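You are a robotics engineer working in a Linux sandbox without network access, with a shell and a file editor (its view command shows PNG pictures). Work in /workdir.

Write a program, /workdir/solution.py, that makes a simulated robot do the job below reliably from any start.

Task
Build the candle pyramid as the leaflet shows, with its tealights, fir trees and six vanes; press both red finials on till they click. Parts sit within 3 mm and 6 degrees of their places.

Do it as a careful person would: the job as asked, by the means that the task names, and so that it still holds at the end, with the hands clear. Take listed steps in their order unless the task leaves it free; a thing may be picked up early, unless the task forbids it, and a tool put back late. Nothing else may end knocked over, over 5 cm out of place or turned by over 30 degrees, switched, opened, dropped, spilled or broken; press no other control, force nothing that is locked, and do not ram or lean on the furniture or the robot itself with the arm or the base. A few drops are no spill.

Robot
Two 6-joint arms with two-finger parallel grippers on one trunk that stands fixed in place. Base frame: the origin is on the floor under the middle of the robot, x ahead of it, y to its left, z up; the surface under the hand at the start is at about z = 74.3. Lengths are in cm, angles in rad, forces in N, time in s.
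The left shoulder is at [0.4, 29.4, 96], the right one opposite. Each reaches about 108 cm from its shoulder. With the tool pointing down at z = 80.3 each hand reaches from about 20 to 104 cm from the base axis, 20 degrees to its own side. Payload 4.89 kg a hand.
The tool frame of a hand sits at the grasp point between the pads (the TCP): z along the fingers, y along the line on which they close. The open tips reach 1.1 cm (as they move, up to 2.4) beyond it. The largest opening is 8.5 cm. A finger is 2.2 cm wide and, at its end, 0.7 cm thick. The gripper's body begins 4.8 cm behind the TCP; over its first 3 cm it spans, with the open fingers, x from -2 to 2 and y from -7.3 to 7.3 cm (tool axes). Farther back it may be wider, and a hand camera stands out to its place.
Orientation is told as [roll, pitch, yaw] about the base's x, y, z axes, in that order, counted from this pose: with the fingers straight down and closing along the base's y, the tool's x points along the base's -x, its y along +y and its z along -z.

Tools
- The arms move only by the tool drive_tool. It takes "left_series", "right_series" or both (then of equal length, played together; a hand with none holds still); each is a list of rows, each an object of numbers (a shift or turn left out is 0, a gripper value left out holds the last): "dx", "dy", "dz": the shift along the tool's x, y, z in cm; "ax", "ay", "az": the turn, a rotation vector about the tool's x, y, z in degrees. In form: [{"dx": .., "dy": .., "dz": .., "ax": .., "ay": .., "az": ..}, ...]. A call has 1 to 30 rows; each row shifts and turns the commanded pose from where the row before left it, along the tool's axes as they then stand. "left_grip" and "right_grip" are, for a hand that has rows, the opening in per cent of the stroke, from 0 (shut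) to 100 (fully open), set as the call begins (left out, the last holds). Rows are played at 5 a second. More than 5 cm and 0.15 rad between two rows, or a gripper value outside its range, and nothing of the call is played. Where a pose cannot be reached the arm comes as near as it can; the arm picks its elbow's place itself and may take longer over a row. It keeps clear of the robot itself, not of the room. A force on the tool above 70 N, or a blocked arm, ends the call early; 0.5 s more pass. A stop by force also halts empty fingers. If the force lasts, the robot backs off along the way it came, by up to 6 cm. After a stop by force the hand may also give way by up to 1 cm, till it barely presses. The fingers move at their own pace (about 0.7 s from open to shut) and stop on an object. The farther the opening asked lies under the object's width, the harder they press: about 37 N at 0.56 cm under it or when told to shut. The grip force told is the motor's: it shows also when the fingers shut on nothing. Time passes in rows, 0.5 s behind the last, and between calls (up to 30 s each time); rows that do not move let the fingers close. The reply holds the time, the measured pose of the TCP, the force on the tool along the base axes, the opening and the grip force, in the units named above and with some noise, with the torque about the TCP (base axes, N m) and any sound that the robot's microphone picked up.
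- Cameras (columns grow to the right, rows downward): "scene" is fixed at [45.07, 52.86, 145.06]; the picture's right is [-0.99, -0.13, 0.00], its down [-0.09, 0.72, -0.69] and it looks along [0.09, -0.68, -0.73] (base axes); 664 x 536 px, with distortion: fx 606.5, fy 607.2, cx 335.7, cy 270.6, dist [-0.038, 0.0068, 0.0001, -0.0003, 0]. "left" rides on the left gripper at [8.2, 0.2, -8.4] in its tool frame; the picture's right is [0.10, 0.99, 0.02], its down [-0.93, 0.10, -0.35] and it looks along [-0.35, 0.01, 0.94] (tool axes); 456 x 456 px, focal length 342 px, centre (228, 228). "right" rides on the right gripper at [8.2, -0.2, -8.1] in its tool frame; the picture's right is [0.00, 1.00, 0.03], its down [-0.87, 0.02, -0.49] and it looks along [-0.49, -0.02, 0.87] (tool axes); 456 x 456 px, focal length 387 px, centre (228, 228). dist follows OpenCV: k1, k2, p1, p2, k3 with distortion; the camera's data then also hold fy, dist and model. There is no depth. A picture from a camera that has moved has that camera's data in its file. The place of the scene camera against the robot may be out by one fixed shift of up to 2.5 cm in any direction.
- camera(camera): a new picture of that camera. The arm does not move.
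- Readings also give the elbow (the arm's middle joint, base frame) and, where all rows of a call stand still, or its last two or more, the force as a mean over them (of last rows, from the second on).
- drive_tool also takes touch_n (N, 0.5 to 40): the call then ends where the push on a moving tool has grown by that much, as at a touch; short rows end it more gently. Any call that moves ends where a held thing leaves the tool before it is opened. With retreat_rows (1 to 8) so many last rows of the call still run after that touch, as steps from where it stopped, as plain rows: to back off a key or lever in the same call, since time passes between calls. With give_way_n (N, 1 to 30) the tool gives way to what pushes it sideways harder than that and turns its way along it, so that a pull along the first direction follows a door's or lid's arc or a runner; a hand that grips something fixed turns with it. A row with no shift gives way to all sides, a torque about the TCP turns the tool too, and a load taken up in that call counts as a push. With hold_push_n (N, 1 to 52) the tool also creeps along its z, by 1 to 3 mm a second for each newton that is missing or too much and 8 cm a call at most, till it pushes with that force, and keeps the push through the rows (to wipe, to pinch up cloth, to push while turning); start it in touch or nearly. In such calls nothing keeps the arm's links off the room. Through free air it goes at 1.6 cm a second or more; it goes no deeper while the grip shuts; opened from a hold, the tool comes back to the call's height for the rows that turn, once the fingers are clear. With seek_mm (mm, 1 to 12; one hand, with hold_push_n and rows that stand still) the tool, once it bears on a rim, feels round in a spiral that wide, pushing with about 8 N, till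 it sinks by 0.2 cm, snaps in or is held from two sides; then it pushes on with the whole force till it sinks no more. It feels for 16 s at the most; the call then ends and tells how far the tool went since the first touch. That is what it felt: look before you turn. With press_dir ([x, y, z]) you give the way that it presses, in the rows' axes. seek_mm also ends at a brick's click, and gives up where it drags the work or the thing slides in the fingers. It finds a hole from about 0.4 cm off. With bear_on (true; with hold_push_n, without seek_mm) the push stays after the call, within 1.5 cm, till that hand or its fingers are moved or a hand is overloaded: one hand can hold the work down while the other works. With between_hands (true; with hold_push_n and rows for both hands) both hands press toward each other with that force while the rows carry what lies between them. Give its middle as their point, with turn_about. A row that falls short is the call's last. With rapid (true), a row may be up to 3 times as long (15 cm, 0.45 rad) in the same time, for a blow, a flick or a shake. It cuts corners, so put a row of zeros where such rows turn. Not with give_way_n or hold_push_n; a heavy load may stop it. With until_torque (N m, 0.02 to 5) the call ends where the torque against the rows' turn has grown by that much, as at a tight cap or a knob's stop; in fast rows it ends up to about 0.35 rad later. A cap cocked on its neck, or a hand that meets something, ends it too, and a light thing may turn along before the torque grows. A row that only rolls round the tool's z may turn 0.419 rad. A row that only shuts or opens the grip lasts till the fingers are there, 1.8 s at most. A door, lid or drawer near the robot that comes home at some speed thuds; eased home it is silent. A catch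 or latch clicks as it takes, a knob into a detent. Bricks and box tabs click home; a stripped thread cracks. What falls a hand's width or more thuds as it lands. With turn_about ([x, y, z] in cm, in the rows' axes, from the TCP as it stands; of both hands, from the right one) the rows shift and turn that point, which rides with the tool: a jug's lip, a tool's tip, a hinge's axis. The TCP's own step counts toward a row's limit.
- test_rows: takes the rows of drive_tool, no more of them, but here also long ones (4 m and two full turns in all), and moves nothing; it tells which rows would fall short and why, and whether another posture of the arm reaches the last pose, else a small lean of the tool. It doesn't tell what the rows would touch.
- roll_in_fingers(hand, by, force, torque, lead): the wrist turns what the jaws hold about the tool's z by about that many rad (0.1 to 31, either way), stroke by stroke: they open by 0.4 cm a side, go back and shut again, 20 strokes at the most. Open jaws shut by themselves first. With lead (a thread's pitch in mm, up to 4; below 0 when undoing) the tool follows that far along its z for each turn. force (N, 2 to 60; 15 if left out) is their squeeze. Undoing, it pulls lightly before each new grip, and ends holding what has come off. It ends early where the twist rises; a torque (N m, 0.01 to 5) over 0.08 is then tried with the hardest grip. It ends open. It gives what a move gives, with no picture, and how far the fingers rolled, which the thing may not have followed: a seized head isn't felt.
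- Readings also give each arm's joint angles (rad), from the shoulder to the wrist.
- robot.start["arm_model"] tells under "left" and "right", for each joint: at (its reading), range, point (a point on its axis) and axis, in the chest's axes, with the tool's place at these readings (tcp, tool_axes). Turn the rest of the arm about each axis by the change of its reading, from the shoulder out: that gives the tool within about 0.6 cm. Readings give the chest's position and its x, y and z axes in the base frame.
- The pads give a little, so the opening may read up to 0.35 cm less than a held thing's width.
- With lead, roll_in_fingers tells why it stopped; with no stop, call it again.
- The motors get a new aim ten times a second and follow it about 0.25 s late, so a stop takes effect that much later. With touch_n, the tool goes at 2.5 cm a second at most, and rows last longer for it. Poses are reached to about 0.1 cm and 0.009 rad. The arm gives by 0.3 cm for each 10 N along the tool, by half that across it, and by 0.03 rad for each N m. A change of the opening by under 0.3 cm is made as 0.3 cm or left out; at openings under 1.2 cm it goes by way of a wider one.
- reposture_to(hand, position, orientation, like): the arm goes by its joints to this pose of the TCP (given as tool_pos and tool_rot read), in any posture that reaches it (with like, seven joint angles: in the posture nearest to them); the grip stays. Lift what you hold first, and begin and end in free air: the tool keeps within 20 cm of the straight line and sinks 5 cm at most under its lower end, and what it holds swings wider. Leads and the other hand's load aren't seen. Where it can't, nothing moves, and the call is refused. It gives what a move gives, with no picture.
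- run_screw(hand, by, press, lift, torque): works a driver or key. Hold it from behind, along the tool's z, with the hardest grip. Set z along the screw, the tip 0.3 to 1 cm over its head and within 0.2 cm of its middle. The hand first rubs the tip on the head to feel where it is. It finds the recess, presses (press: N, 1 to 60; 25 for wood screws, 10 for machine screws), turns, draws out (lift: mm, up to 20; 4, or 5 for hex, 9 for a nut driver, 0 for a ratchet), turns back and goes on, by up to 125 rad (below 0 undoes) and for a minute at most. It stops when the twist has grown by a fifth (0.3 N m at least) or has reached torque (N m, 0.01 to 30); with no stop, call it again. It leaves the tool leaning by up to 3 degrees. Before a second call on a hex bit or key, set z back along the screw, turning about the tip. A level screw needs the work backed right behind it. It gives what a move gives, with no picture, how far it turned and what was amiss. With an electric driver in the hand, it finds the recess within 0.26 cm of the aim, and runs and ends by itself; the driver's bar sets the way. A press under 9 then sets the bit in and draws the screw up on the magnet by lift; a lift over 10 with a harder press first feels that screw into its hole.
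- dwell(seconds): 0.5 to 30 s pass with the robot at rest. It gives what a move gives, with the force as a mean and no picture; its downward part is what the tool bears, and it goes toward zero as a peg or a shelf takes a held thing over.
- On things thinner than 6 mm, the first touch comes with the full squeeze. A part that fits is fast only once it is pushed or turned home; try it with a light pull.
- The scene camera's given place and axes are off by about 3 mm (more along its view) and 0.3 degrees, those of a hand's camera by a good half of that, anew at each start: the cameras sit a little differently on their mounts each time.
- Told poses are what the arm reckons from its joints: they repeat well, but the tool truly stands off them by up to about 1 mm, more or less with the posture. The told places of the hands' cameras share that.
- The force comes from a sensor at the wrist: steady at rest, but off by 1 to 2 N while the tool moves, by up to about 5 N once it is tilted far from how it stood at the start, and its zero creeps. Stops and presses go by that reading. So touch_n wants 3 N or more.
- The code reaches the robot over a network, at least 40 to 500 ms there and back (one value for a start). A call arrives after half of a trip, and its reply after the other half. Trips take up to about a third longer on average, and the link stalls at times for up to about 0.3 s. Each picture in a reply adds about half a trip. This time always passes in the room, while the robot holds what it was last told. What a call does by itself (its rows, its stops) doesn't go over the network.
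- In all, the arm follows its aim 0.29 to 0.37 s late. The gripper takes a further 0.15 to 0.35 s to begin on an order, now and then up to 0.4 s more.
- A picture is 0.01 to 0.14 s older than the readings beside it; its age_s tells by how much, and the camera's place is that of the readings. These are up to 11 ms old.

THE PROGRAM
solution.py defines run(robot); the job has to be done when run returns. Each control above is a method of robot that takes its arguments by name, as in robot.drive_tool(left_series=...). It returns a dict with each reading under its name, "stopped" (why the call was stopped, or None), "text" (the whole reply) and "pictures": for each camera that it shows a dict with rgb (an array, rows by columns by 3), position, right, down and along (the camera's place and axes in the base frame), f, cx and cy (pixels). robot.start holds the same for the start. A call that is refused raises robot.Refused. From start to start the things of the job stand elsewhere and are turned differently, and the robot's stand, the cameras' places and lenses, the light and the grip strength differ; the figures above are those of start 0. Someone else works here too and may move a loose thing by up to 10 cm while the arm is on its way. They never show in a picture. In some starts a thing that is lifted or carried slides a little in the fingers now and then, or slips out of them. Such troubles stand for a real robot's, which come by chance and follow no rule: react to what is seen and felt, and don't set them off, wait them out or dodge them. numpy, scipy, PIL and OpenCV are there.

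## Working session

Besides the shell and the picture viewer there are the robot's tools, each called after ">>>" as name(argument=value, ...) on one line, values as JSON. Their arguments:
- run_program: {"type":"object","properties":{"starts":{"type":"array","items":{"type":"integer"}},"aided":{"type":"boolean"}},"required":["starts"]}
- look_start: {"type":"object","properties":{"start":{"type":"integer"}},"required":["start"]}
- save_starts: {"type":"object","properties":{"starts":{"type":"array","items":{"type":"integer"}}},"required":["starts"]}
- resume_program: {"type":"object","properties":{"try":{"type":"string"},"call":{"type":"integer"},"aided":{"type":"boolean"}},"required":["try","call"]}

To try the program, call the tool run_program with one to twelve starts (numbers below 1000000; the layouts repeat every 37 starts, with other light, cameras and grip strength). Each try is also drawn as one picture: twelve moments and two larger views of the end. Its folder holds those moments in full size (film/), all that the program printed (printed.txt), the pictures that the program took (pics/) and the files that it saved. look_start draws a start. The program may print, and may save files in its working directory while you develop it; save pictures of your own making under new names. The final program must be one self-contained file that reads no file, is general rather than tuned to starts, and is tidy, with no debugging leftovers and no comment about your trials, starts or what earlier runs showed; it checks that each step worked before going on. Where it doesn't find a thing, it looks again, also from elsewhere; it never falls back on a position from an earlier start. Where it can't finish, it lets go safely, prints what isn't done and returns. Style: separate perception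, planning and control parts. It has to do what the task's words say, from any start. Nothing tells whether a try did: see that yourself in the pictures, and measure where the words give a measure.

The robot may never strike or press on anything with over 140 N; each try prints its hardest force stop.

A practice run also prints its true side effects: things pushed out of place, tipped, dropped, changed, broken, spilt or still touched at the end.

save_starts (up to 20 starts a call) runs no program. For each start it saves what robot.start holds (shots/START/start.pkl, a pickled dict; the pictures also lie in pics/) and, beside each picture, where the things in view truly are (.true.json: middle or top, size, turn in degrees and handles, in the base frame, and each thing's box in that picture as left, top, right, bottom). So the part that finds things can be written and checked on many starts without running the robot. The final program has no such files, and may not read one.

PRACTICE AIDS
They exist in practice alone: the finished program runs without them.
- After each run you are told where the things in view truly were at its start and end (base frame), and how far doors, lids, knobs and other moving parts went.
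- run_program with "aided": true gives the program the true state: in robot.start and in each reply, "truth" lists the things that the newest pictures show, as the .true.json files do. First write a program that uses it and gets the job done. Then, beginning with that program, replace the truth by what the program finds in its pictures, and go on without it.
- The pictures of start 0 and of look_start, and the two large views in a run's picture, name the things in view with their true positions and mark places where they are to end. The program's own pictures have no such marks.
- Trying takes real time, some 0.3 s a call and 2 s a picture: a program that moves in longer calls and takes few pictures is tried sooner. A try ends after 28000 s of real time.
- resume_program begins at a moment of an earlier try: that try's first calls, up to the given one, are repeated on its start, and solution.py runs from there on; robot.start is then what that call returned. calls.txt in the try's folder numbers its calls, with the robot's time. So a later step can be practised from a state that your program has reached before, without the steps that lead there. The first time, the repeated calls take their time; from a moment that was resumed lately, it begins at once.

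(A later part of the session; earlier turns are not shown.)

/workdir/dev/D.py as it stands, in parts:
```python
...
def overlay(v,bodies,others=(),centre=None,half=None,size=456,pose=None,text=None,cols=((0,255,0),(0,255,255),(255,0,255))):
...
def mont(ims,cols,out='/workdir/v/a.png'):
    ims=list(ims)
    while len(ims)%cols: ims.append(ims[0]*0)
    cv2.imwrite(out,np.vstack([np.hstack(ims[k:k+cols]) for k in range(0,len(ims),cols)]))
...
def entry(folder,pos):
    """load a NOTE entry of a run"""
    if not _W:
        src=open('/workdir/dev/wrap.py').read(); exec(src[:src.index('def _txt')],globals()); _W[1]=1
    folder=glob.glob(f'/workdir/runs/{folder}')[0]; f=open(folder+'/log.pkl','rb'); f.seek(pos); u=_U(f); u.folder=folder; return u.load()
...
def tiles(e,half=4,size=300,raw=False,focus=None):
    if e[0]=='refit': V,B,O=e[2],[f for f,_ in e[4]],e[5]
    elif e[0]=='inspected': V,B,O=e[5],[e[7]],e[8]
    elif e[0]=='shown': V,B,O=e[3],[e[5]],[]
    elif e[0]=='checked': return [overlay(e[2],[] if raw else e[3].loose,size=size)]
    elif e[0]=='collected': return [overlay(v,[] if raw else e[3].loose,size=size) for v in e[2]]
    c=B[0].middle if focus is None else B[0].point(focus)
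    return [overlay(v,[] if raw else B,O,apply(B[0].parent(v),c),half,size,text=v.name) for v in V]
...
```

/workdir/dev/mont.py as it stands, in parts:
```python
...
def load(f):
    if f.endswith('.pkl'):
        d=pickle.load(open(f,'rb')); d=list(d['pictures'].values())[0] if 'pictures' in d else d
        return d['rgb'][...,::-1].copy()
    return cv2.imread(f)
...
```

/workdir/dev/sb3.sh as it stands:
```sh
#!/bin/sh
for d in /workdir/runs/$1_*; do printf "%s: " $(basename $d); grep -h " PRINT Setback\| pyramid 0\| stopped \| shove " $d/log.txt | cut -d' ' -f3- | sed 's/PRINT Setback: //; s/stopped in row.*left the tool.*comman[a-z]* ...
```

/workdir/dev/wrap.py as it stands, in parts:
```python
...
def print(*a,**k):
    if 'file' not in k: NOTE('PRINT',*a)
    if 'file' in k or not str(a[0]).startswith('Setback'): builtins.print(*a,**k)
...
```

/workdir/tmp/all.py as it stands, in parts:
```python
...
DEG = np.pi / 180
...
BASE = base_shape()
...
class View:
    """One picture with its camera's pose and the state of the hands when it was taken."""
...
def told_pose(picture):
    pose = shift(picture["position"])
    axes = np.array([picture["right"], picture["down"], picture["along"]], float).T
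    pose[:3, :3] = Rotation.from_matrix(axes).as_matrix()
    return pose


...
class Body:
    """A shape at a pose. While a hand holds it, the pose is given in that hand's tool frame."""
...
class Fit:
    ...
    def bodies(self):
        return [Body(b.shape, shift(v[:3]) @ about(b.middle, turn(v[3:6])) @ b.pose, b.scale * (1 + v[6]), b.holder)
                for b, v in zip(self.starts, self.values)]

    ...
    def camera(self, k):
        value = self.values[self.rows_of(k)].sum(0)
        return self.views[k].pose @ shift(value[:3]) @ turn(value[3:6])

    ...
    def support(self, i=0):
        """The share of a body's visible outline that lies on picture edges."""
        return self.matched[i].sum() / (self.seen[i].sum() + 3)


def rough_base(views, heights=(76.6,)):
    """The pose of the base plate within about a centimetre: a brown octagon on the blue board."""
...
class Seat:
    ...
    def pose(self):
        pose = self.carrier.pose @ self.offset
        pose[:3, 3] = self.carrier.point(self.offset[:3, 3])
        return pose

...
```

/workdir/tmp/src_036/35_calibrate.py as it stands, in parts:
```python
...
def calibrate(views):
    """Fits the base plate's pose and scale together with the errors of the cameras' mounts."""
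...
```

>>> run_program(starts=[906,1131,1021,1244,1356,1135])

```text
start 906: the program ran to its end; ended at 1873 s after 987 calls; force stops 0; side effects: none; picture: runs/038_start906/film.png
truly, at the start (base frame, cm): red tealight middle [63.3, 7.4, 76.4], turned 42.0 degrees; red tealight middle [62.0, 0.3, 76.4], turned -36.0 degrees; red tealight middle [50.4, -1.2, 76.4], turned -102.0 degrees; red tealight middle [60.9, -13.8, 76.4], turned -20.0 degrees; turntable with spindle middle [78.7, 17.0, 85.8], turned -91.0 degrees; green fir tree middle [69.3, 15.5, 78.6], turned -118.0 degrees; green fir tree middle [61.6, 17.4, 78.6], turned 64.0 degrees; green fir tree middle [84.0, 29.3, 78.6], turned 43.0 degrees; turned post middle [78.8, 25.7, 83.5], turned -91.0 degrees; turned post middle [78.9, 31.6, 83.5], turned -91.0 degrees; brown crossbar middle [54.2, -3.5, 76.9], turned 89.0 degrees; slotted vane hub middle [83.6, -32.8, 77.5], turned 79.0 degrees; wooden vane middle [55.1, -24.0, 77.2], turned -91.0 degrees; wooden vane middle [49.8, -34.9, 75.8], turned -53.0 degrees; wooden vane middle [62.7, -24.1, 77.2], turned -91.0 degrees; wooden vane middle [58.2, -45.9, 75.7], turned 140.0 degrees
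truly, at the end (base frame, cm): red tealight middle [69.3, -9.8, 78.3], turned 12.0 degrees; red tealight middle [79.2, -10.0, 78.3], turned -66.0 degrees; red tealight middle [69.6, 2.3, 78.3], turned -72.0 degrees; red tealight middle [79.5, 2.1, 78.3], turned -5.0 degrees; turntable with spindle middle [74.4, -3.9, 86.7], turned 96.0 degrees; green fir tree middle [73.4, -6.4, 81.4], turned -50.0 degrees; green fir tree middle [77.1, -3.6, 81.4], turned -110.0 degrees; green fir tree middle [72.8, -1.7, 81.4], turned 94.0 degrees; turned post middle [74.3, -13.6, 83.9], turned -122.0 degrees; turned post middle [74.6, 5.9, 83.9], turned -107.0 degrees; brown crossbar middle [74.4, -3.9, 90.1], turned 89.0 degrees; slotted vane hub middle [74.5, -3.9, 96.5], turned -150.0 degrees; wooden vane middle [79.7, -0.9, 96.1], turned 30.0 degrees; wooden vane middle [74.4, -9.9, 96.1], turned -90.0 degrees; wooden vane middle [74.5, 2.1, 96.1], turned 90.0 degrees; wooden vane middle [69.3, -0.8, 96.1], turned 150.0 degrees
The pyramid is built.

start 1131: the program ran to its end; ended at 1789 s after 981 calls; force stops 0; side effects: none; picture: runs/038_start1131/film.png
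truly, at the start (base frame, cm): red tealight middle [40.7, 20.4, 76.4], turned 177.0 degrees; red tealight middle [43.3, 13.0, 76.4], turned -26.0 degrees; red tealight middle [35.5, 24.0, 76.4], turned -2.0 degrees; red tealight middle [40.1, 0.5, 76.4], turned -44.0 degrees; turntable with spindle middle [58.6, 29.3, 85.4], turned -90.0 degrees; green fir tree middle [49.4, 30.0, 78.5], turned 53.0 degrees; green fir tree middle [48.7, 35.1, 78.5], turned 41.0 degrees; green fir tree middle [50.7, 50.1, 77.7], turned 36.0 degrees; turned post middle [58.6, 37.7, 83.2], turned -90.0 degrees; turned post middle [58.6, 43.3, 83.2], turned 12.0 degrees; brown crossbar middle [35.5, 9.1, 76.9], turned 90.0 degrees; slotted vane hub middle [61.4, -18.0, 77.5], turned 7.0 degrees; wooden vane middle [36.3, -33.2, 75.6], turned -66.0 degrees; wooden vane middle [37.4, -22.4, 76.6], turned -27.0 degrees; wooden vane middle [44.1, -10.5, 77.2], turned -90.0 degrees; wooden vane middle [44.2, -22.2, 77.2], turned -90.0 degrees
truly, at the end (base frame, cm): red tealight middle [59.8, 3.4, 78.2], turned 162.0 degrees; red tealight middle [59.7, 14.9, 78.2], turned 19.0 degrees; red tealight middle [50.3, 3.3, 78.2], turned 13.0 degrees; red tealight middle [50.2, 14.9, 78.2], turned -14.0 degrees; turntable with spindle middle [55.0, 9.1, 86.3], turned -116.0 degrees; green fir tree middle [57.1, 10.6, 81.2], turned -33.0 degrees; green fir tree middle [55.1, 6.5, 81.2], turned -180.0 degrees; turned post middle [54.9, 18.4, 83.6], turned -134.0 degrees; turned post middle [55.0, -0.2, 83.6], turned -33.0 degrees; brown crossbar middle [55.0, 9.1, 89.6], turned 90.0 degrees; slotted vane hub middle [54.9, 9.1, 95.7], turned 100.0 degrees; wooden vane middle [60.4, 7.2,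 95.3], turned -20.0 degrees; wooden vane middle [59.4, 12.8, 95.3], turned 40.0 degrees; wooden vane middle [49.5, 11.0, 95.3], turned 160.0 degrees; wooden vane middle [53.9, 14.8, 95.3], turned 100.0 degrees; wooden vane middle [50.5, 5.4, 95.3], turned -140.0 degrees
The pyramid is built.

start 1021: the program ran to its end; ended at 2050 s after 1102 calls; force stops 0; side effects: none; picture: runs/038_start1021/film.png
truly, at the start (base frame, cm): red tealight middle [58.4, 14.1, 76.5], turned -23.0 degrees; red tealight middle [58.0, 8.0, 76.5], turned -64.0 degrees; red tealight middle [59.0, 2.2, 76.5], turned 83.0 degrees; red tealight middle [45.6, 3.6, 75.6], turned -168.0 degrees; turntable with spindle middle [75.6, 23.0, 85.6], turned -92.0 degrees; green fir tree middle [61.7, 26.2, 78.7], turned -28.0 degrees; green fir tree middle [65.0, 18.8, 78.7], turned 138.0 degrees; green fir tree middle [63.7, 38.0, 78.7], turned -12.0 degrees; turned post middle [77.6, 28.9, 83.3], turned -139.0 degrees; turned post middle [76.1, 37.1, 83.3], turned -72.0 degrees; brown crossbar middle [52.8, 5.5, 77.0], turned 87.0 degrees; slotted vane hub middle [74.4, -22.9, 77.6], turned 21.0 degrees; wooden vane middle [45.7, -28.6, 75.8], turned -90.0 degrees; wooden vane middle [53.1, -16.3, 76.7], turned -126.0 degrees; wooden vane middle [59.3, -16.4, 77.4], turned -92.0 degrees; wooden vane middle [58.6, -26.7, 76.6], turned -3.0 degrees
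truly, at the end (base frame, cm): red tealight middle [75.6, -3.4, 78.4], turned -6.0 degrees; red tealight middle [65.9, -2.9, 78.4], turned -110.0 degrees; red tealight middle [66.5, 8.7, 78.4], turned 143.0 degrees; red tealight middle [76.0, 8.3, 78.4], turned -154.0 degrees; turntable with spindle middle [71.0, 2.7, 86.4], turned -31.0 degrees; green fir tree middle [73.6, 2.6, 81.3], turned 137.0 degrees; green fir tree middle [69.8, 5.0, 81.3], turned -34.0 degrees; green fir tree middle [69.6, 0.4, 81.3], turned 49.0 degrees; turned post middle [71.4, 12.1, 83.8], turned -169.0 degrees; turned post middle [70.7, -6.7, 83.8], turned -107.0 degrees; brown crossbar middle [71.0, 2.6, 89.8], turned 88.0 degrees; slotted vane hub middle [71.0, 2.7, 95.9], turned -65.0 degrees; wooden vane middle [76.8, 2.2, 95.6], turned -5.0 degrees; wooden vane middle [68.4, 7.9, 95.6], turned 115.0 degrees; wooden vane middle [67.6, -2.1, 95.6], turned -125.0 degrees; wooden vane middle [74.3, 7.4, 95.6], turned 55.0 degrees
The pyramid is built.

start 1244: the program ran to its end; ended at 2212 s after 1185 calls; force stops 0; side effects: none; picture: runs/038_start1244/film.png
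truly, at the start (base frame, cm): red tealight middle [61.5, 18.5, 76.0], turned 117.0 degrees; red tealight middle [63.1, 12.0, 76.0], turned 27.0 degrees; red tealight middle [52.4, -4.6, 75.1], turned 43.0 degrees; red tealight middle [63.4, -4.5, 76.0], turned -106.0 degrees; turntable with spindle middle [77.6, 28.5, 84.9], turned -83.0 degrees; green fir tree middle [60.7, 25.7, 78.1], turned 168.0 degrees; green fir tree middle [70.6, 25.6, 78.1], turned 10.0 degrees; green fir tree middle [59.4, 40.5, 78.1], turned -69.0 degrees; turned post middle [76.6, 36.8, 82.7], turned -128.0 degrees; turned post middle [75.9, 42.3, 82.7], turned -83.0 degrees; brown crossbar middle [56.3, 6.9, 76.5], turned 97.0 degrees; slotted vane hub middle [83.2, -10.0, 77.1], turned -83.0 degrees; wooden vane middle [55.4, -33.8, 75.4], turned -103.0 degrees; wooden vane middle [63.9, -31.7, 75.4], turned 88.0 degrees; wooden vane middle [67.9, -12.3, 76.8], turned -83.0 degrees; wooden vane middle [69.3, -23.8, 76.8], turned -83.0 degrees
truly, at the end (base frame, cm): red tealight middle [81.7, 3.1, 77.8], turned 102.0 degrees; red tealight middle [80.3, 14.6, 77.8], turned 57.0 degrees; red tealight middle [70.9, 13.5, 77.8], turned 29.0 degrees; red tealight middle [72.3, 2.0, 77.8], turned -60.0 degrees; turntable with spindle middle [76.3, 8.2, 85.8], turned -110.0 degrees; green fir tree middle [78.3, 9.9, 80.7], turned 54.0 degrees; green fir tree middle [76.7, 5.7, 80.7], turned 60.0 degrees; green fir tree middle [73.9, 9.1, 80.7], turned -126.0 degrees; turned post middle [75.2, 17.4, 83.2], turned -166.0 degrees; turned post middle [77.4, -0.9, 83.2], turned -122.0 degrees; brown crossbar middle [76.3, 8.3, 89.1], turned 97.0 degrees; slotted vane hub middle [67.6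, 31.9, 78.0], turned 48.0 degrees; wooden vane middle [78.8, -13.8, 76.3], turned -152.0 degrees; wooden vane middle [63.8, 27.6, 77.6], turned -132.0 degrees; wooden vane middle [53.4, 36.6, 76.2], turned 112.0 degrees; wooden vane middle [91.4, -11.8, 75.5], turned -101.0 degrees
A vane has left its place.
Stopped: the hub is not clearly seen in its place. Not done: 1 x vane.

start 1356: the program ran to its end; ended at 2221 s after 993 calls; force stops 0; side effects: none; picture: runs/038_start1356/film.png
truly, at the start (base frame, cm): red tealight middle [37.8, 38.2, 74.9], turned -10.0 degrees; red tealight middle [42.8, 13.6, 74.9], turned 178.0 degrees; red tealight middle [34.1, 9.7, 74.9], turned -162.0 degrees; red tealight middle [46.5, -0.4, 74.9], turned -90.0 degrees; turntable with spindle middle [55.3, 36.1, 84.1], turned -76.0 degrees; green fir tree middle [36.9, 25.2, 77.1], turned 166.0 degrees; green fir tree middle [49.3, 37.2, 75.1], turned 170.0 degrees; green fir tree middle [44.6, 46.2, 77.1], turned 93.0 degrees; turned post middle [53.2, 44.4, 81.8], turned -76.0 degrees; turned post middle [51.4, 52.4, 81.7], turned -115.0 degrees; brown crossbar middle [38.9, 8.8, 75.4], turned 104.0 degrees; slotted vane hub middle [71.8, -7.9, 76.0], turned 10.0 degrees; wooden vane middle [42.1, -10.2, 75.1], turned 1.0 degrees; wooden vane middle [46.7, -21.9, 75.1], turned 103.0 degrees; wooden vane middle [50.6, -6.6, 75.7], turned -76.0 degrees; wooden vane middle [53.4, -18.1, 75.7], turned -76.0 degrees
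truly, at the end (base frame, cm): red tealight middle [53.3, 8.5, 76.8], turned -55.0 degrees; red tealight middle [62.6, 10.9, 76.8], turned -149.0 degrees; red tealight middle [59.8, 22.3, 76.8], turned -147.0 degrees; red tealight middle [50.4, 19.9, 76.8], turned -59.0 degrees; turntable with spindle middle [56.6, 15.4, 84.9], turned -145.0 degrees; green fir tree middle [55.5, 13.0, 79.8], turned 124.0 degrees; green fir tree middle [59.2, 15.7, 79.8], turned -116.0 degrees; green fir tree middle [55.0, 17.6, 79.8], turned -32.0 degrees; turned post middle [54.3, 24.6, 82.3], turned -107.0 degrees; turned post middle [58.8, 6.2, 82.3], turned -175.0 degrees; brown crossbar middle [56.6, 15.4, 88.3], turned 104.0 degrees; slotted vane hub middle [56.6, 15.4, 94.5], turned -56.0 degrees; wooden vane middle [53.9, 10.2, 94.2], turned -117.0 degrees; wooden vane middle [50.7, 15.1, 94.1], turned -177.0 degrees; wooden vane middle [53.3, 20.3, 94.1], turned 124.0 degrees; wooden vane middle [59.2, 20.7, 94.1], turned 63.0 degrees
The pyramid is built.

start 1135: the program ran to its end; ended at 1377 s after 675 calls; force stops 1, the hardest at 79 N; side effects: none; picture: runs/038_start1135/film.png
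truly, at the start (base frame, cm): red tealight middle [44.5, 12.8, 75.8], turned -56.0 degrees; red tealight middle [43.0, 21.4, 75.8], turned 107.0 degrees; red tealight middle [35.3, 13.8, 75.8], turned 8.0 degrees; red tealight middle [50.4, -8.9, 75.8], turned 68.0 degrees; turntable with spindle middle [50.5, 24.3, 85.4], turned 102.0 degrees; green fir tree middle [53.6, 18.3, 78.2], turned -174.0 degrees; green fir tree middle [44.3, 6.6, 78.2], turned -123.0 degrees; green fir tree middle [52.8, 34.6, 78.2], turned 90.0 degrees; turned post middle [59.1, 31.9, 83.1], turned -79.0 degrees; turned post middle [58.0, 37.8, 83.1], turned -79.0 degrees; brown crossbar middle [39.4, -2.2, 76.4], turned 109.0 degrees; slotted vane hub middle [72.7, -24.4, 77.0], turned 176.0 degrees; wooden vane middle [45.8, -23.0, 76.7], turned -79.0 degrees; wooden vane middle [48.1, -35.3, 76.7], turned -79.0 degrees; wooden vane middle [42.4, -39.2, 75.1], turned -80.0 degrees; wooden vane middle [53.9, -32.0, 76.1], turned 94.0 degrees
truly, at the end (base frame, cm): red tealight middle [68.2, -3.2, 77.8], turned 20.0 degrees; green fir tree middle [54.5, 22.6, 76.0], turned -171.0 degrees; slotted vane hub middle [73.2, -23.9, 77.0], turned 174.0 degrees; wooden vane middle [46.3, -21.7, 76.8], turned -81.0 degrees; wooden vane middle [48.3, -34.0, 76.8], turned -81.0 degrees; wooden vane middle [42.1, -39.3, 74.9], turned -88.0 degrees; wooden vane middle [54.2, -31.0, 76.1], turned 93.0 degrees; wooden vane middle [59.9, -18.8, 76.1], turned 89.0 degrees; wooden vane middle [62.3, -30.0, 76.1], turned 104.0 degrees
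Stopped: the fingers met something. Not done: 2 x tree, 2 x post, 1 x crossbar, 2 x finial, 1 x hub, 6 x vane.
```

```bash
cd /workdir && dev/sb3.sh 038
```

```text
038_start1021: 373 stopped slide 0.53 5.10|393 the turntable is not over its place.|1702 stopped stopped in row 18 (right hand): the held thing left the t|1702 a vane slipped out of the fingers.|1871 stopped stopped in row 6 (right hand): the held thing left the to|1871 a vane slipped out of the fingers.|
038_start1131: 938 the finial needs another grip.|1234 the vane is not over its place.|1320 no free way for the right arm.|1564 no free way for the right arm.|
038_start1135: 78 the base plate is not clearly seen.|241 the base is not clearly seen in its place.|261 pyramid 0.46 [-0.05 -0.09 0.09]|701 a turntable is not where it was.|807 stopped stopped in row 24 (left hand): the force on the tool passe|807 the left arm did not arrive (stopped in row 24 (left hand): the fo|822 a tree is not where it was.|854 a tree is not where it was.|886 a tree is not where it was.|984 the turntable is not clearly seen in its place.|1007 pyramid 0.53 [-0.54 1.32 0.05]|1076 the fingers met something.|1117 a crossbar is no longer where it was.|1148 shove tree left [57.19 21.44 76.10] [59.81 18.94 78.53] [-0.06 0.|1170 no way to take up a tree.|1215 the fingers met something.|1246 the fingers met something.|1277 the fingers met something.|1307 the fingers met something.|1337 the fingers met something.|1368 the fingers met something.|
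038_start1244: 1889 the hub is not clearly seen in its place.|1909 pyramid 0.62 [-0.06 0.01 0.04]|1916 the hub is not clearly seen in its place.|1932 pyramid 0.61 [0.00 -0.01 -0.01]|1938 the hub is not clearly seen in its place.|1958 pyramid 0.63 [-0.01 -0.00 0.00]|2018 the fingers met something.|2042 the fingers met something.|2062 the fingers met something.|2086 the fingers met something.|2159 the hub is not clearly seen in its place.|2178 pyramid 0.66 [0.07 0.02 -0.00]|2185 the hub is not clearly seen in its place.|
038_start1356: 127 a tealight is no longer where it was.|749 the tree needs another grip.|
038_start906: 
```

View /workdir/runs/038_start1135/film.png

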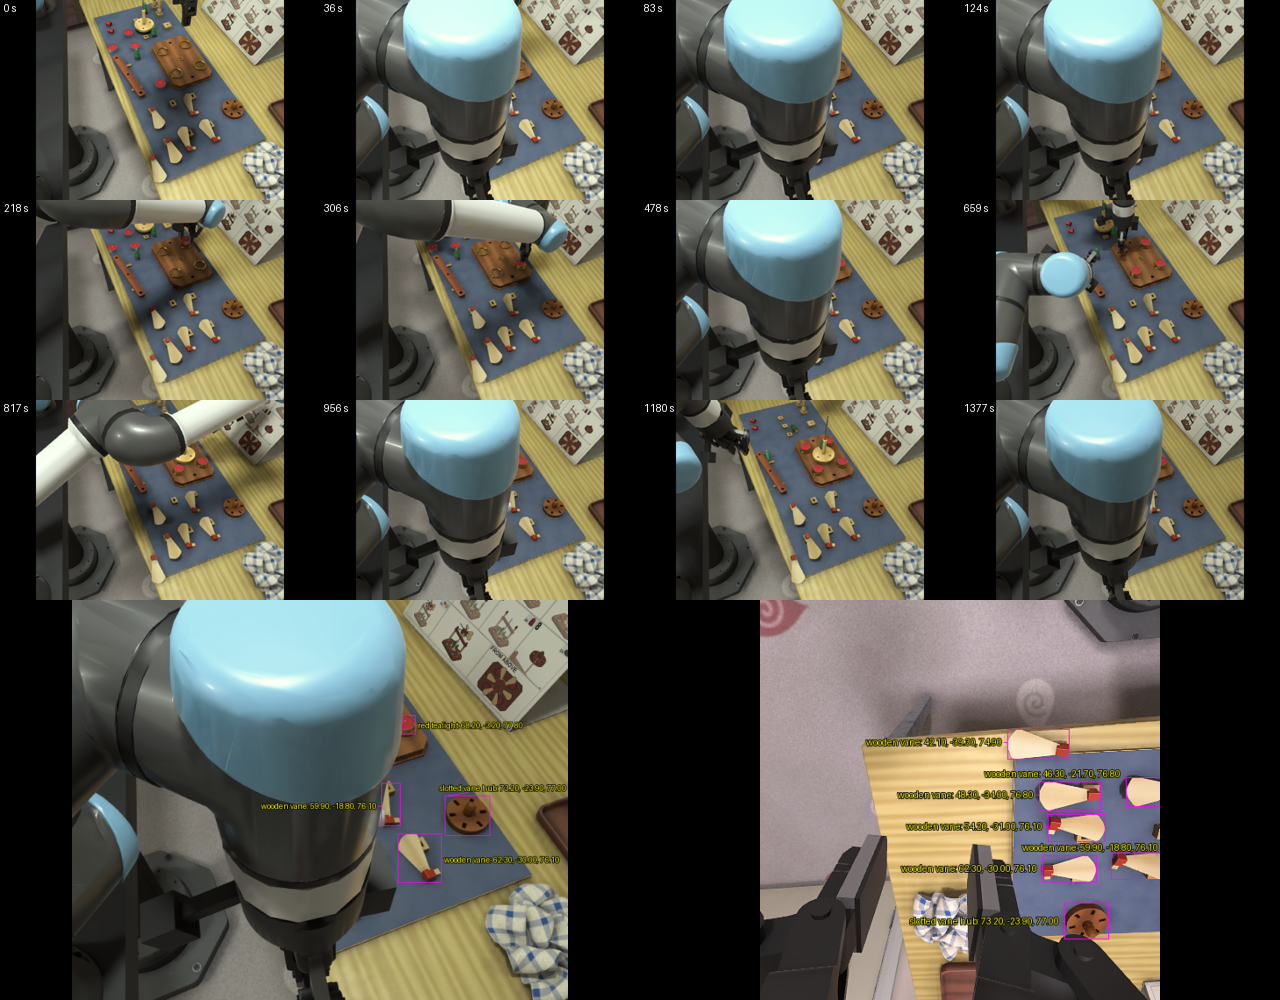

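```bash
cd /workdir && awk '$3<=160 || $3>=225 && $3<=262' runs/038_start1135/log.txt | grep -v -E " route | there | miss |checked" | cut -c1-150 | head -40; echo ...; awk '$3>=685 && $3<=825' runs/038_start1135/log.txt | grep -v -E " there | miss |checked" | cut -c1-170; grep "passe" runs/038_start1135/raw.txt | cut -c1-600
```

```text
706 50 78 calibrated 0.33
13059 50 78 PRINT Setback: the base plate is not clearly seen.
103886 128 238 refit tealight 0.39 [-0.01 0.06 -0.02] [-0.40 0.34 -0.01] base 0.23 [-0.01 0.10 -0.10] [0.03 -0.04 0.04]
111161 129 241 PRINT Setback: the base is not clearly seen in its place.
111402 142 261 pyramid 0.46 [-0.05 -0.09 0.09]
...
465927 374 690 route left 1.80 16
465968 378 701 inspected turntable 0.05 1.78 22.71
473316 378 701 PRINT Setback: a turntable is not where it was.
473382 380 706 route left 1.80 9
473423 383 709 route left 1.80 8
473464 386 713 route right 1.80 14
473506 388 718 route left 1.80 8
473547 391 721 turntable [0.26 0.04 0.04 0.03]
473741 391 721 post [0.07 0.06 0.03 0.02]
473930 391 721 post [0.05 0.03 0.02 0.01]
474119 391 721 collected {'post': 1}
483863 391 721 route left 1.80 7
483904 394 727 route left 1.80 15
483945 397 734 inspected turntable 0.22 0.15 0.89
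491293 397 734 pickup turntable left 1.80 1.38 55.85 [50.07 24.07 82.97]
491564 397 734 route left 1.80 22
500334 404 753 gripped False 1.38 1.31 59.50 [0.40 -0.90 -1.30]
500568 406 755 refit turntable 0.37 [-0.23 0.05 0.07] [-0.51 0.56 -43.87]
507158 406 755 route left 1.80 12
507199 410 765 route right 1.80 14
507241 413 770 route right 1.80 16
507283 416 776 refit turntable 0.45 [0.10 0.07 0.03] [0.18 0.29 -1.45] base 0.45 [0.03 0.09 -0.03] [0.09 0.12 -0.05]
516425 419 784 felt False 1.53 -0.01 [-0.10 -0.60 -1.30]
516657 423 787 refit turntable 0.41 [-0.05 0.00 -0.02] [0.12 -0.18 -1.20] base 0.39 [-0.05 -0.02 -0.01] [-0.03 -0.02 0.02]
524394 423 787 placed turntable [0.05 -0.02 -0.03] [0.05 0.04 0.00]
524644 423 787 state
567929 423 787 route left 1.80 10
567970 426 800 route left 1.80 13
568011 428 807 stopped stopped in row 24 (left hand): the force on the tool passed its limit  2.16 0.00
568127 428 807 PRINT Setback: the left arm did not arrive (stopped in row 24 (left hand): the force on the tool passed its limit at 79 N (the readings are from after the 
568352 428 807 route left 1.80 4
568393 431 816 route left 1.80 13
568434 434 822 inspected tree 0.00 0.22 0.61
575776 434 822 PRINT Setback: a tree is not where it was.
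575837 436 825 route left 1.80 12
428 807.0 {'left_series': 26} ['stops so far: 1, the hardest at 79 N', 'stopped in row 24 (left hand): the force on the tool passed its limit at 79 N (the readings are from after the stop); the commanded pose is now the measured one'] {'stops so far': '1, the hardest at 79 N', 'stopped in row 24 (left hand)': 'the force on the tool passed its limit at 79 N (the readings are from after the stop); the commanded pose is now the measured one'}
```

```bash
cd /workdir && awk '$3>=160 && $3<=690' runs/038_start1135/log.txt | grep -v -E " route | there | miss |checked|gentle|state" | cut -c1-160 | head -70; cd dev; cat > q.py <<'E'
from D import *
run='038_start1135'
e=entry(run,465968); ims=tiles(e,half=14,size=400)
e=entry(run,474119); ims+=tiles(e,size=400)
e=entry(run,568434); ims+=tiles(e,half=14,size=400)[:1]
mont(ims,3)
E
OMP_NUM_THREADS=1 python q.py
```

```text
13792 101 161 calibrated 0.42
26145 101 161 crossbar [0.23 0.21 0.04 0.02]
26338 101 161 crossbar [0.16 0.14 0.05 0.03]
26531 101 161 hub [0.41 0.11 0.05 0.02]
26719 101 161 turntable [0.05 0.04 0.00 0.00]
26913 101 161 turntable [0.25 0.04 0.00 0.00]
27107 101 161 post [0.22 0.07 0.05 0.04 0.03]
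27304 101 161 post [0.06 0.06 0.05 0.05 0.04]
27501 101 161 tealight [0.37 0.29 0.06 0.04 0.03 0.03 0.02]
27718 101 161 tree [0.37 0.08 0.05 0.02 0.01 0.01]
27923 101 161 finial [0.13 0.12 0.11 0.10 0.07]
28122 101 161 vane [0.49 0.48 0.39 0.39 0.38 0.26 0.12 0.10 0.10]
28351 101 161 collected {'crossbar': 1, 'post': 1, 'tealight': 2, 'tree': 2, 'finial': 2}
85428 107 191 inspected tealight 0.53 0.32 0.40
91274 107 191 pickup tealight right 4.43 3.82 0.40 [50.47 -8.92 78.15]
98441 115 209 gripped False 3.82 3.81 2.50 [-0.10 -0.20 0.30]
98675 117 211 refit tealight 0.52 [-0.02 0.00 0.09] [-0.40 0.12 -0.00]
103886 128 238 refit tealight 0.39 [-0.01 0.06 -0.02] [-0.40 0.34 -0.01] base 0.23 [-0.01 0.10 -0.10] [0.03 -0.04 0.04]
111161 129 241 PRINT Setback: the base is not clearly seen in its place.
111402 142 261 pyramid 0.46 [-0.05 -0.09 0.09]
119677 154 287 refit tealight 0.35 [-0.03 -0.05 -0.03] [0.10 -2.63 -0.00] base 0.25 [0.09 -0.00 -0.05] [-0.08 -0.05 -0.15]
127495 158 295 felt True 0.81 0.16 [0.60 -0.20 1.00]
127727 159 296 felt False 0.81 0.13 [-0.10 -0.20 4.00]
127959 163 300 refit tealight 0.41 [-0.04 -0.05 -0.09] [-0.74 1.67 0.00] base 0.31 [0.03 -0.03 -0.02] [-0.00 0.00 0.16]
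134192 163 300 placed tealight [-0.05 -0.00 0.06] [-0.47 1.59 0.00]
174735 169 312 inspected tealight 0.33 1.64 0.95
180579 169 312 pickup tealight left 4.33 3.82 0.95 [44.47 12.90 78.17]
187889 181 340 gripped False 3.82 3.76 5.40 [0.00 0.20 0.40]
188123 183 342 refit tealight 0.34 [-0.05 0.11 0.14] [0.87 -0.32 0.00]
193376 195 366 refit tealight 0.33 [0.12 -0.07 -0.10] [-0.14 -0.28 0.00] base 0.36 [-0.01 0.06 0.01] [-0.03 0.12 0.05]
201014 198 372 felt False 0.73 0.03 [-0.30 0.10 1.80]
201246 202 376 refit tealight 0.35 [-0.12 -0.02 0.08] [-0.98 1.29 -0.00] base 0.32 [-0.06 -0.06 0.03] [-0.04 -0.05 -0.06]
207479 202 376 placed tealight [-0.06 -0.01 0.06] [-0.94 0.86 0.00]
248764 248 451 crossbar [0.28 0.23 0.21 0.07]
248957 248 451 post [0.08 0.08 0.07 0.04]
249146 248 451 post [0.12 0.09 0.06 0.03]
249335 248 451 tealight [0.24 0.14 0.10 0.04 0.04]
249536 248 451 tree [0.32 0.31 0.05 0.03 0.02]
249733 248 451 finial [0.38 0.37 0.05 0.04 0.02]
249932 248 451 collected {'post': 1, 'tealight': 1}
269066 254 470 inspected tealight 0.39 0.10 1.17
276195 254 470 pickup tealight left 4.02 3.82 1.17 [42.94 21.46 78.15]
284823 262 487 gripped False 3.82 3.76 1.10 [0.30 0.10 0.60]
285057 264 489 refit tealight 0.19 [0.08 0.08 0.22] [-0.74 -0.52 0.00]
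291553 274 512 refit tealight 0.33 [0.04 -0.08 -0.04] [-0.01 0.06 0.00] base 0.34 [0.04 0.04 0.01] [0.10 -0.04 -0.03]
300295 276 517 felt False 0.75 -0.00 [0.20 -0.20 2.60]
300527 280 521 refit tealight 0.28 [-0.04 -0.04 -0.03] [-1.86 0.05 0.00] base 0.22 [-0.04 -0.06 -0.00] [0.02 -0.04 -0.06]
308045 280 521 placed tealight [0.04 -0.03 -0.03] [-1.71 0.25 -0.00]
352680 328 603 post [0.08 0.08 0.07 0.03]
352869 328 603 post [0.12 0.07 0.06 0.04]
353058 328 603 tealight [0.16 0.10 0.06 0.06]
353251 328 603 collected {'post': 1, 'tealight': 1}
372428 337 620 post [0.07 0.07 0.06 0.05]
372617 337 620 post [0.09 0.08 0.06 0.05]
372806 337 620 tealight [0.47]
372975 337 620 collected {'post': 1}
382805 343 634 inspected tealight 0.38 0.15 1.01
390144 343 634 pickup tealight left 4.29 3.82 1.01 [35.26 13.92 78.14]
398809 351 650 gripped False 3.82 3.81 1.60 [-0.30 -0.60 0.30]
399043 353 652 refit tealight 0.27 [0.06 0.08 0.14] [-0.53 -0.85 -0.00]
405749 363 672 refit tealight 0.39 [0.10 -0.09 -0.08] [0.12 -0.00 0.00] base 0.39 [0.05 0.06 -0.05] [0.05 -0.00 0.06]
415063 367 680 felt True 0.79 0.01 [-0.30 0.20 0.80]
415295 371 683 refit tealight 0.50 [-0.10 -0.01 0.05] [-0.68 0.97 -0.00] base 0.35 [-0.04 -0.05 0.02] [-0.03 -0.04 0.04]
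423023 371 683 placed tealight [-0.04 0.03 0.04] [-0.57 0.74 -0.00]
```

View /workdir/v/a.png

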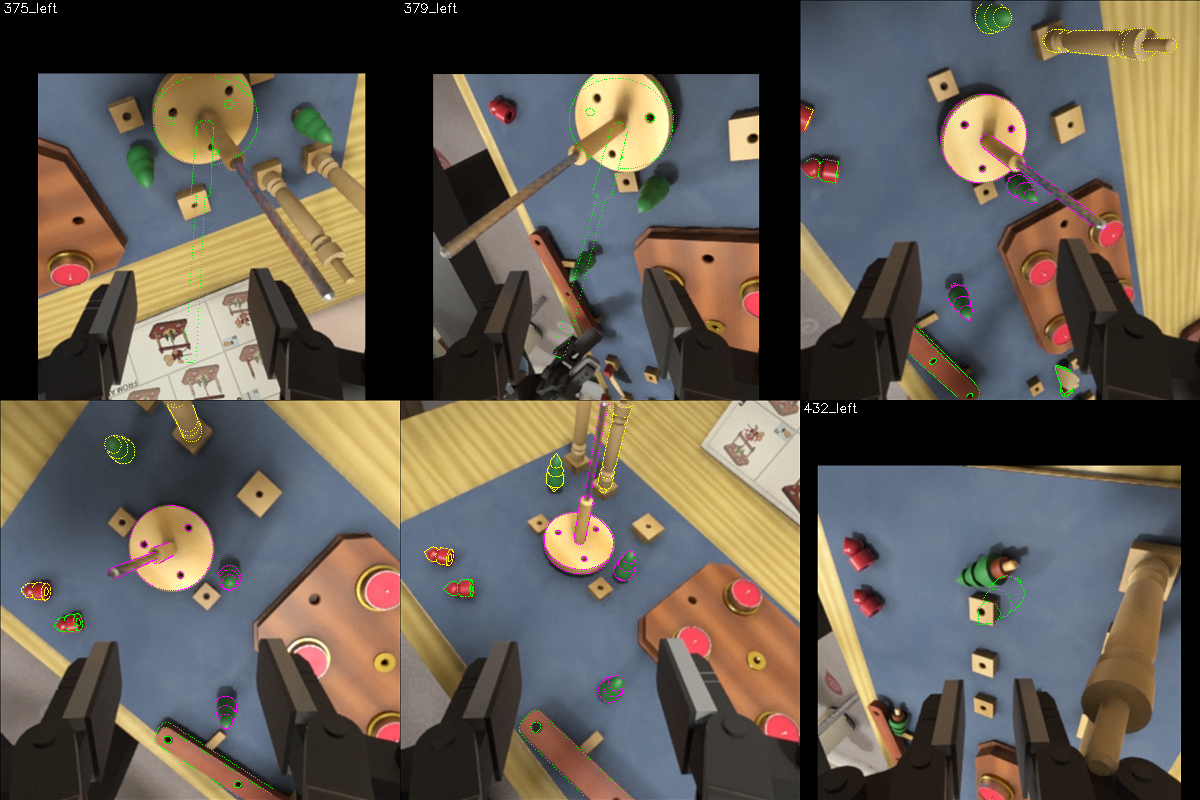

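```bash
cd /workdir && cat src/35_calibrate.py && grep -h calibrated runs/03[5678]*/log.txt | awk '{printf "%s ", $5}'; cd dev; cat > q.py <<'E'
from D import *
run='038_start1135'
e=entry(run,13792); V=e[2]
fit=calibrate(V)
print(fit.support(),fit.bodies[0].scale,fit.bodies[0].pose[:3,3]); print(fit.values[:3]*[1,1,1,1/DEG,1/DEG,1/DEG,1])
print((fit.matched[0]/(fit.seen[0]+3)).round(2)); print((fit.values[3:,:6]*[1,1,1,1/DEG,1/DEG,1/DEG]).round(2))
ims=[overlay(v,[fit.bodies[0]],pose=fit.camera(k),size=400,text=v.name) for k,v in enumerate(V)]
mont([ims[k] for k in (0,3,4,5,6,11)],3)
E
OMP_NUM_THREADS=1 python q.py
```

```text
def rough_base(views, heights=(76.6,)):
    """The pose of the base plate within about a centimetre: a brown octagon on the blue board."""
    best, offsets = (-np.inf,), np.stack(np.mgrid[-32:33, -32:33], -1) * 0.5
    for height in heights:
        grid = np.stack(np.meshgrid(np.arange(20, 115, 0.5), np.arange(-60, 60, 0.5), height, indexing="ij"), -1)
        total, count = 0, 0
        for view in views:
            red, blue = np.moveaxis(view.rgb[..., ::2].astype(np.float32) + 30, -1, 0)
            pixels = view.project(grid[:, :, 0])
            count = count + view.shows(pixels)
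            total = total + view.shows(pixels) * sample(np.tanh(6 * np.log(red / blue)), pixels)
        warmth = (total / (count + 0.2)).astype(np.float32)
        for yaw in np.arange(-130, -49, 2) * DEG:
            x, y = abs(offsets @ heading(yaw)[:2]), offsets @ heading(yaw + np.pi / 2)[:2]
            inside = within_plate(x, y)
            around = (x < 14.5) & (y < 8.5) & (y > -11) & ~inside
            match = cv2.filter2D(warmth, -1, (inside / inside.sum() - around / around.sum()).astype(np.float32))
            if match.max() > best[0]:
                best = match.max(), grid.reshape(-1, 3)[match.argmax()], yaw
    return upright(*best[1:])


def palettes(views, base):
    """For each camera, the chroma of the board and of the table."""
    run = np.linspace(-1, 1, 60)[:, None] * EX
    patches = (np.vstack([34 * run + [0, y, MAT_Z] for y in (7, -10, -15)]), 28 * run + [0, 14, TABLE_Z])

    def median(camera, patch):
        seen = [(view, view.project(apply(base, patch))) for view in views if view.camera == camera]
        return np.median(np.vstack([sample(view.chroma, pixels[view.shows(pixels)]) for view, pixels in seen]), 0)

    return {camera: [median(camera, patch) for patch in patches] for camera in {view.camera for view in views}}


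def calibrate(views):
    """Fits the base plate's pose and scale together with the errors of the cameras' mounts."""
    mounts = {side: spread(0.2, 0.25) for side in SIDES}
    rough = rough_base(views, np.arange(73.5, 79, 1.0))
    palette = palettes(views, rough)
    for view in views:
        view.palette = palette[view.camera]
    fits = [Fit([(Body(BASE, shift(0, 0, lift) @ rough, scale), spread(1.5, (0.05, 0.05, 4), 0.05))],
                views, (), mounts, spread(0.03, 0.04)).run((7, 5, 4), (3, 2, 1.5))
            for lift, scale in ((0, 0.97), (0, 1.03), (0.8, 1.0))]
    return max(fits, key=Fit.support).run((1.5, 1, 1), (0.8, 0.8))
0.61 0.53 0.58 0.53 0.58 0.57 0.57 0.55 0.58 0.58 0.55 0.55 0.57 0.54 0.58 0.58 0.50 0.55 0.33 0.42 0.58 0.60 0.57 0.41583089438941384 1.0333103436333424 [60.9   1.34 77.17]
[[ 0.4   0.34 -0.33  0.05  0.05 -2.93  0.  ]
 [-0.07  0.13  0.2   0.04  0.23 -0.24  0.  ]
 [ 0.15  0.24  0.18  0.1   0.11 -0.11  0.  ]]
[0.18 0.15 0.3  0.46 0.45 0.38 0.2  0.5  0.39 0.51 0.56 0.5  0.52 0.5 ]
[[ 0.07 -0.    0.02  0.02  0.11 -0.04]
 [ 0.02  0.02  0.01 -0.03  0.04 -0.02]
 [-0.05  0.   -0.02 -0.01 -0.06  0.  ]
 [-0.09  0.    0.02 -0.01 -0.1  -0.  ]
 [ 0.    0.02  0.04 -0.03 -0.03  0.  ]
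 [-0.04  0.03 -0.   -0.02 -0.02  0.  ]
 [ 0.08 -0.08 -0.05  0.08  0.07  0.04]
 [ 0.01 -0.01  0.01  0.01  0.02 -0.01]
 [-0.    0.03 -0.01 -0.03  0.01  0.02]
 [-0.04  0.01  0.02 -0.02 -0.05  0.01]
 [-0.   -0.05  0.02  0.06 -0.01  0.  ]
 [-0.02 -0.01 -0.03  0.02 -0.03 -0.02]
 [ 0.02 -0.02  0.01 -0.    0.03 -0.03]
 [ 0.03  0.04 -0.02 -0.03  0.03  0.02]]
```

View /workdir/v/a.png

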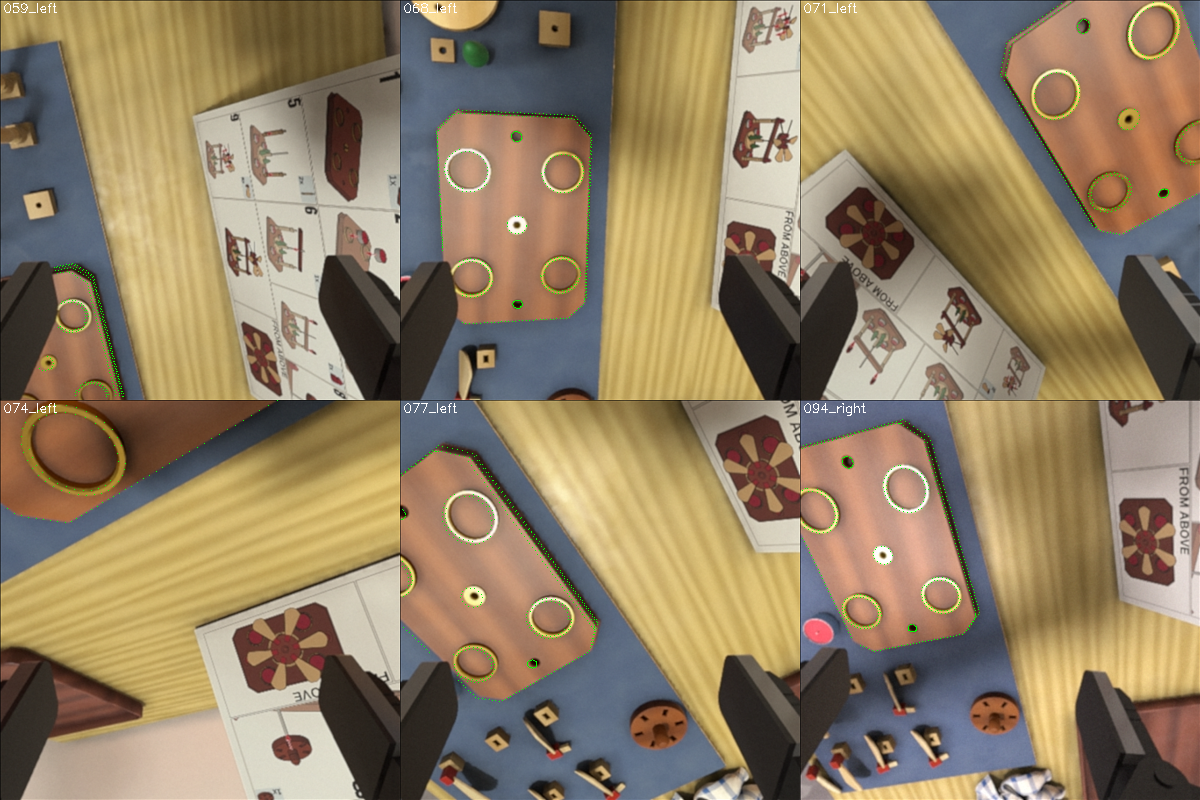

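```bash
cd /workdir && ls shots | tr '\n' ' '; ls runs/038_start1135/pics | head -8; head -5 runs/038_start1135/log.txt
```

```text
0 1 10 11 12 13 14 16 17 18 19 2 20 21 22 23 24 25 26 27 28 29 3 30 32 33 34 35 36 4 5 6 7 8 9 000_left.json
000_left.png
000_right.json
000_right.png
000_scene.json
000_scene.png
008_left.json
008_left.png
0 2 2 route right 1.80 12
42 4 6 route left 1.80 6
83 7 9 route left 1.80 6
124 10 12 route left 1.80 10
165 13 16 route left 1.80 7
```

>>> save_starts(starts=[1135])

```text
shots/1135: start.pkl, pics/000_scene.true.json, pics/000_right.true.json, pics/000_left.true.json
```

```bash
cd /workdir/dev; sed -n 1,30p D.py | cut -c1-200; cat > q.py <<'E'
from D import *
s=pickle.load(open('/workdir/shots/1135/start.pkl','rb'))
V=[View(p,told_pose(p),n) for n,p in s['pictures'].items()]
r=rough_base(V); print(r[:3,3],np.arctan2(r[1,0],r[0,0])/DEG)
mont([overlay(v,[Body(BASE,r)],size=456) for v in V],3)
E
OMP_NUM_THREADS=1 python q.py
```

```text
"""dev helpers: loads all src files into one namespace"""
import glob,pickle,json,time,sys,os
_src=''.join(open(f).read() for f in sorted(glob.glob('/workdir/src/*.py')))
open(f'/workdir/tmp/all.py','w').write(_src)
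exec(compile(_src,'/workdir/tmp/all.py','exec'))
np.set_printoptions(suppress=True,precision=3,linewidth=170)
SV=sorted(int(os.path.basename(f)[:-4]) for f in glob.glob('/workdir/data/sv/*.pkl'))
def load_views(n):
    d=pickle.load(open(f'/workdir/data/sv/{n}.pkl','rb')); out=[]
    for s,tag,pic,tools,op in d['log']:
        v=View(pic,told_pose(pic),s,tools,[Body(finger_shape(round(op[k],1)),tools[k]) for k in tools]); v.tag=tag; v.op=op; out.append(v)
    return out
def truth(n):
    T={}
    for f in glob.glob(f'/workdir/shots/{n%37}/pics/*.true.json'):
        j=json.load(open(f))
        for t in (j if isinstance(j,list) else j['things']): T[(t['name'],tuple(t['centre']))]=t
    return list(T.values())
def overlay(v,bodies,others=(),centre=None,half=None,size=456,pose=None,text=None,cols=((0,255,0),(0,255,255),(255,0,255))):
    if centre is None: c=v.size/2-.5; h=v.size.max()/2
    else: c=v.project(np.asarray(centre,float)); h=half*v.focal[0]/norm(centre-v.eye)
    k=size/2/h; M=np.array([[k,0,size/2-k*c[0]],[0,k,size/2-k*c[1]]])
    im=cv2.warpAffine(v.rgb[...,::-1],M,(size,size),flags=cv2.INTER_CUBIC)
    for i,b in enumerate(bodies):
        o=visible_outline(b,v,list(others)+list(bodies)); px=v.project(apply(b.parent(v)@b.pose,b.scale*o.points),pose)
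        for p in (px*k+M[:,2]).round().astype(int):
            if 0<=p[0]<size and 0<=p[1]<size: im[p[1]:p[1]+1+(k>2),p[0]:p[0]+1+(k>2)]=cols[i%len(cols)]
    if text: cv2.putText(im,text,(3,12),0,.42,(255,255,255),1)
    return im
def mont(ims,cols,out='/workdir/v/a.png'):
[60.5  0.5 76.6] -74.0
```

View /workdir/v/a.png

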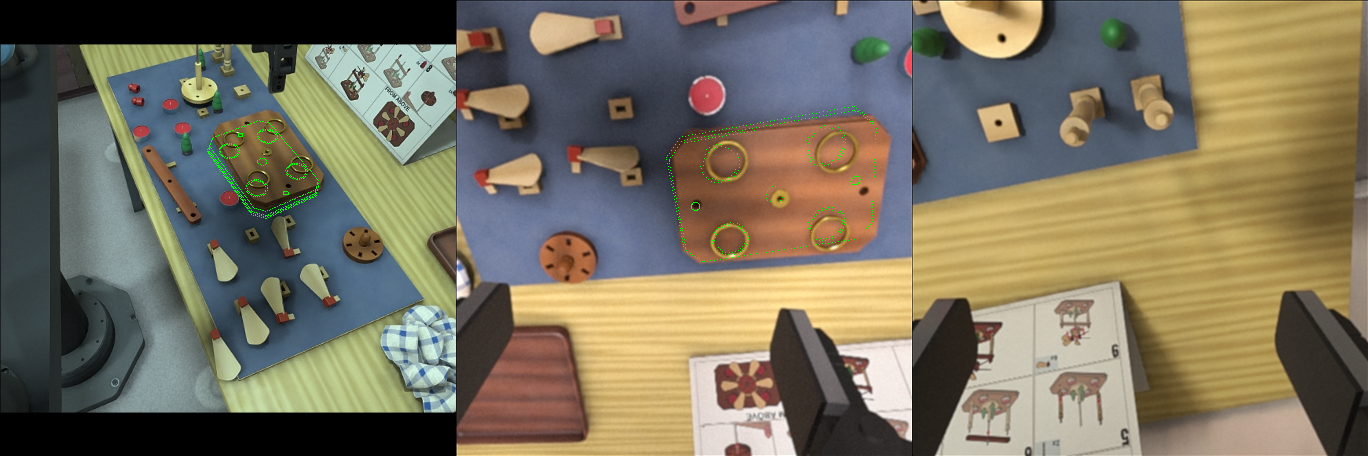

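```bash
cd /workdir/dev; cat > q.py <<'E'
from D import *
run='038_start1135'
e=entry(run,706); V=e[2]
r=rough_base(V, np.arange(73.5, 79, 1.0)); print(r[:3,3],np.arctan2(r[1,0],r[0,0])/DEG)
fit=calibrate(V)
print(fit.support(),fit.bodies[0].scale,fit.bodies[0].pose[:3,3]); print(fit.values[:3]*[1,1,1,1/DEG,1/DEG,1/DEG,1])
print((fit.matched[0]/(fit.seen[0]+3)).round(2))
ims=[overlay(v,[fit.bodies[0]],pose=fit.camera(k),size=400,text=v.name) for k,v in enumerate(V)]
mont([ims[k] for k in (3,5,6,10,12,13)],3)
for i in range(3):
    fit.run((5,4),(3,2,1.5),(1.5,1,1),(.8,.8)); print(fit.support(),fit.bodies[0].scale,fit.bodies[0].pose[:3,3]); print(fit.values[1:3]*[1,1,1,1/DEG,1/DEG,1/DEG,1]); print((fit.matched[0]/(fit.seen[0]+3)).round(2))
print([(v.camera,v.focal) for v in V[::7]])
E
OMP_NUM_THREADS=1 python q.py; cat ../runs/038_start1135/pics/000_left.json
```

```text
[59.5  1.  77.5] -78.0
0.3316222951858252 1.035670522756382 [60.58  1.25 76.74]
[[ 1.08  0.25 -0.76  0.01 -0.04 -1.16  0.01]
 [ 0.11 -0.03  0.46  0.2  -0.19  0.19  0.  ]
 [ 0.04  0.06  0.4   0.39  0.06  0.01  0.  ]]
[0.5  0.39 0.38 0.51 0.38 0.16 0.13 0.42 0.35 0.17 0.47 0.5  0.19 0.17]
0.46339639621508105 1.0342228678242067 [60.94  1.33 76.94]
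[[-0.2   0.14  0.45  0.06  0.21 -0.01  0.  ]
 [ 0.21  0.02  0.33 -0.07  0.05  0.06  0.  ]]
[0.52 0.41 0.46 0.56 0.49 0.24 0.61 0.42 0.37 0.45 0.48 0.53 0.39 0.56]
0.48359908356734477 1.0358890735598856 [60.96  1.34 76.99]
[[-0.14  0.07  0.32 -0.04  0.17 -0.08  0.  ]
 [ 0.19  0.07  0.25 -0.05  0.05  0.04  0.  ]]
[0.52 0.41 0.45 0.56 0.49 0.41 0.62 0.42 0.37 0.46 0.48 0.53 0.4  0.56]
0.48299639880057443 1.0358696701292167 [60.96  1.34 77.  ]
[[-0.15  0.08  0.32 -0.03  0.17 -0.08  0.  ]
 [ 0.19  0.07  0.24 -0.05  0.05  0.04  0.  ]]
[0.52 0.41 0.45 0.56 0.49 0.41 0.62 0.42 0.37 0.45 0.48 0.53 0.4  0.56]
[('left', array([405., 405.])), ('right', array([366.1, 366.1]))]
{"position": [52.83, 35.31, 117.86], "right": [-0.002, 0.9989, 0.0469], "down": [0.9041, -0.0182, 0.4269], "along": [0.4274, 0.0433, -0.903], "f": 405.0, "cx": 228.0, "cy": 228.0, "age_s": 0.05}
```

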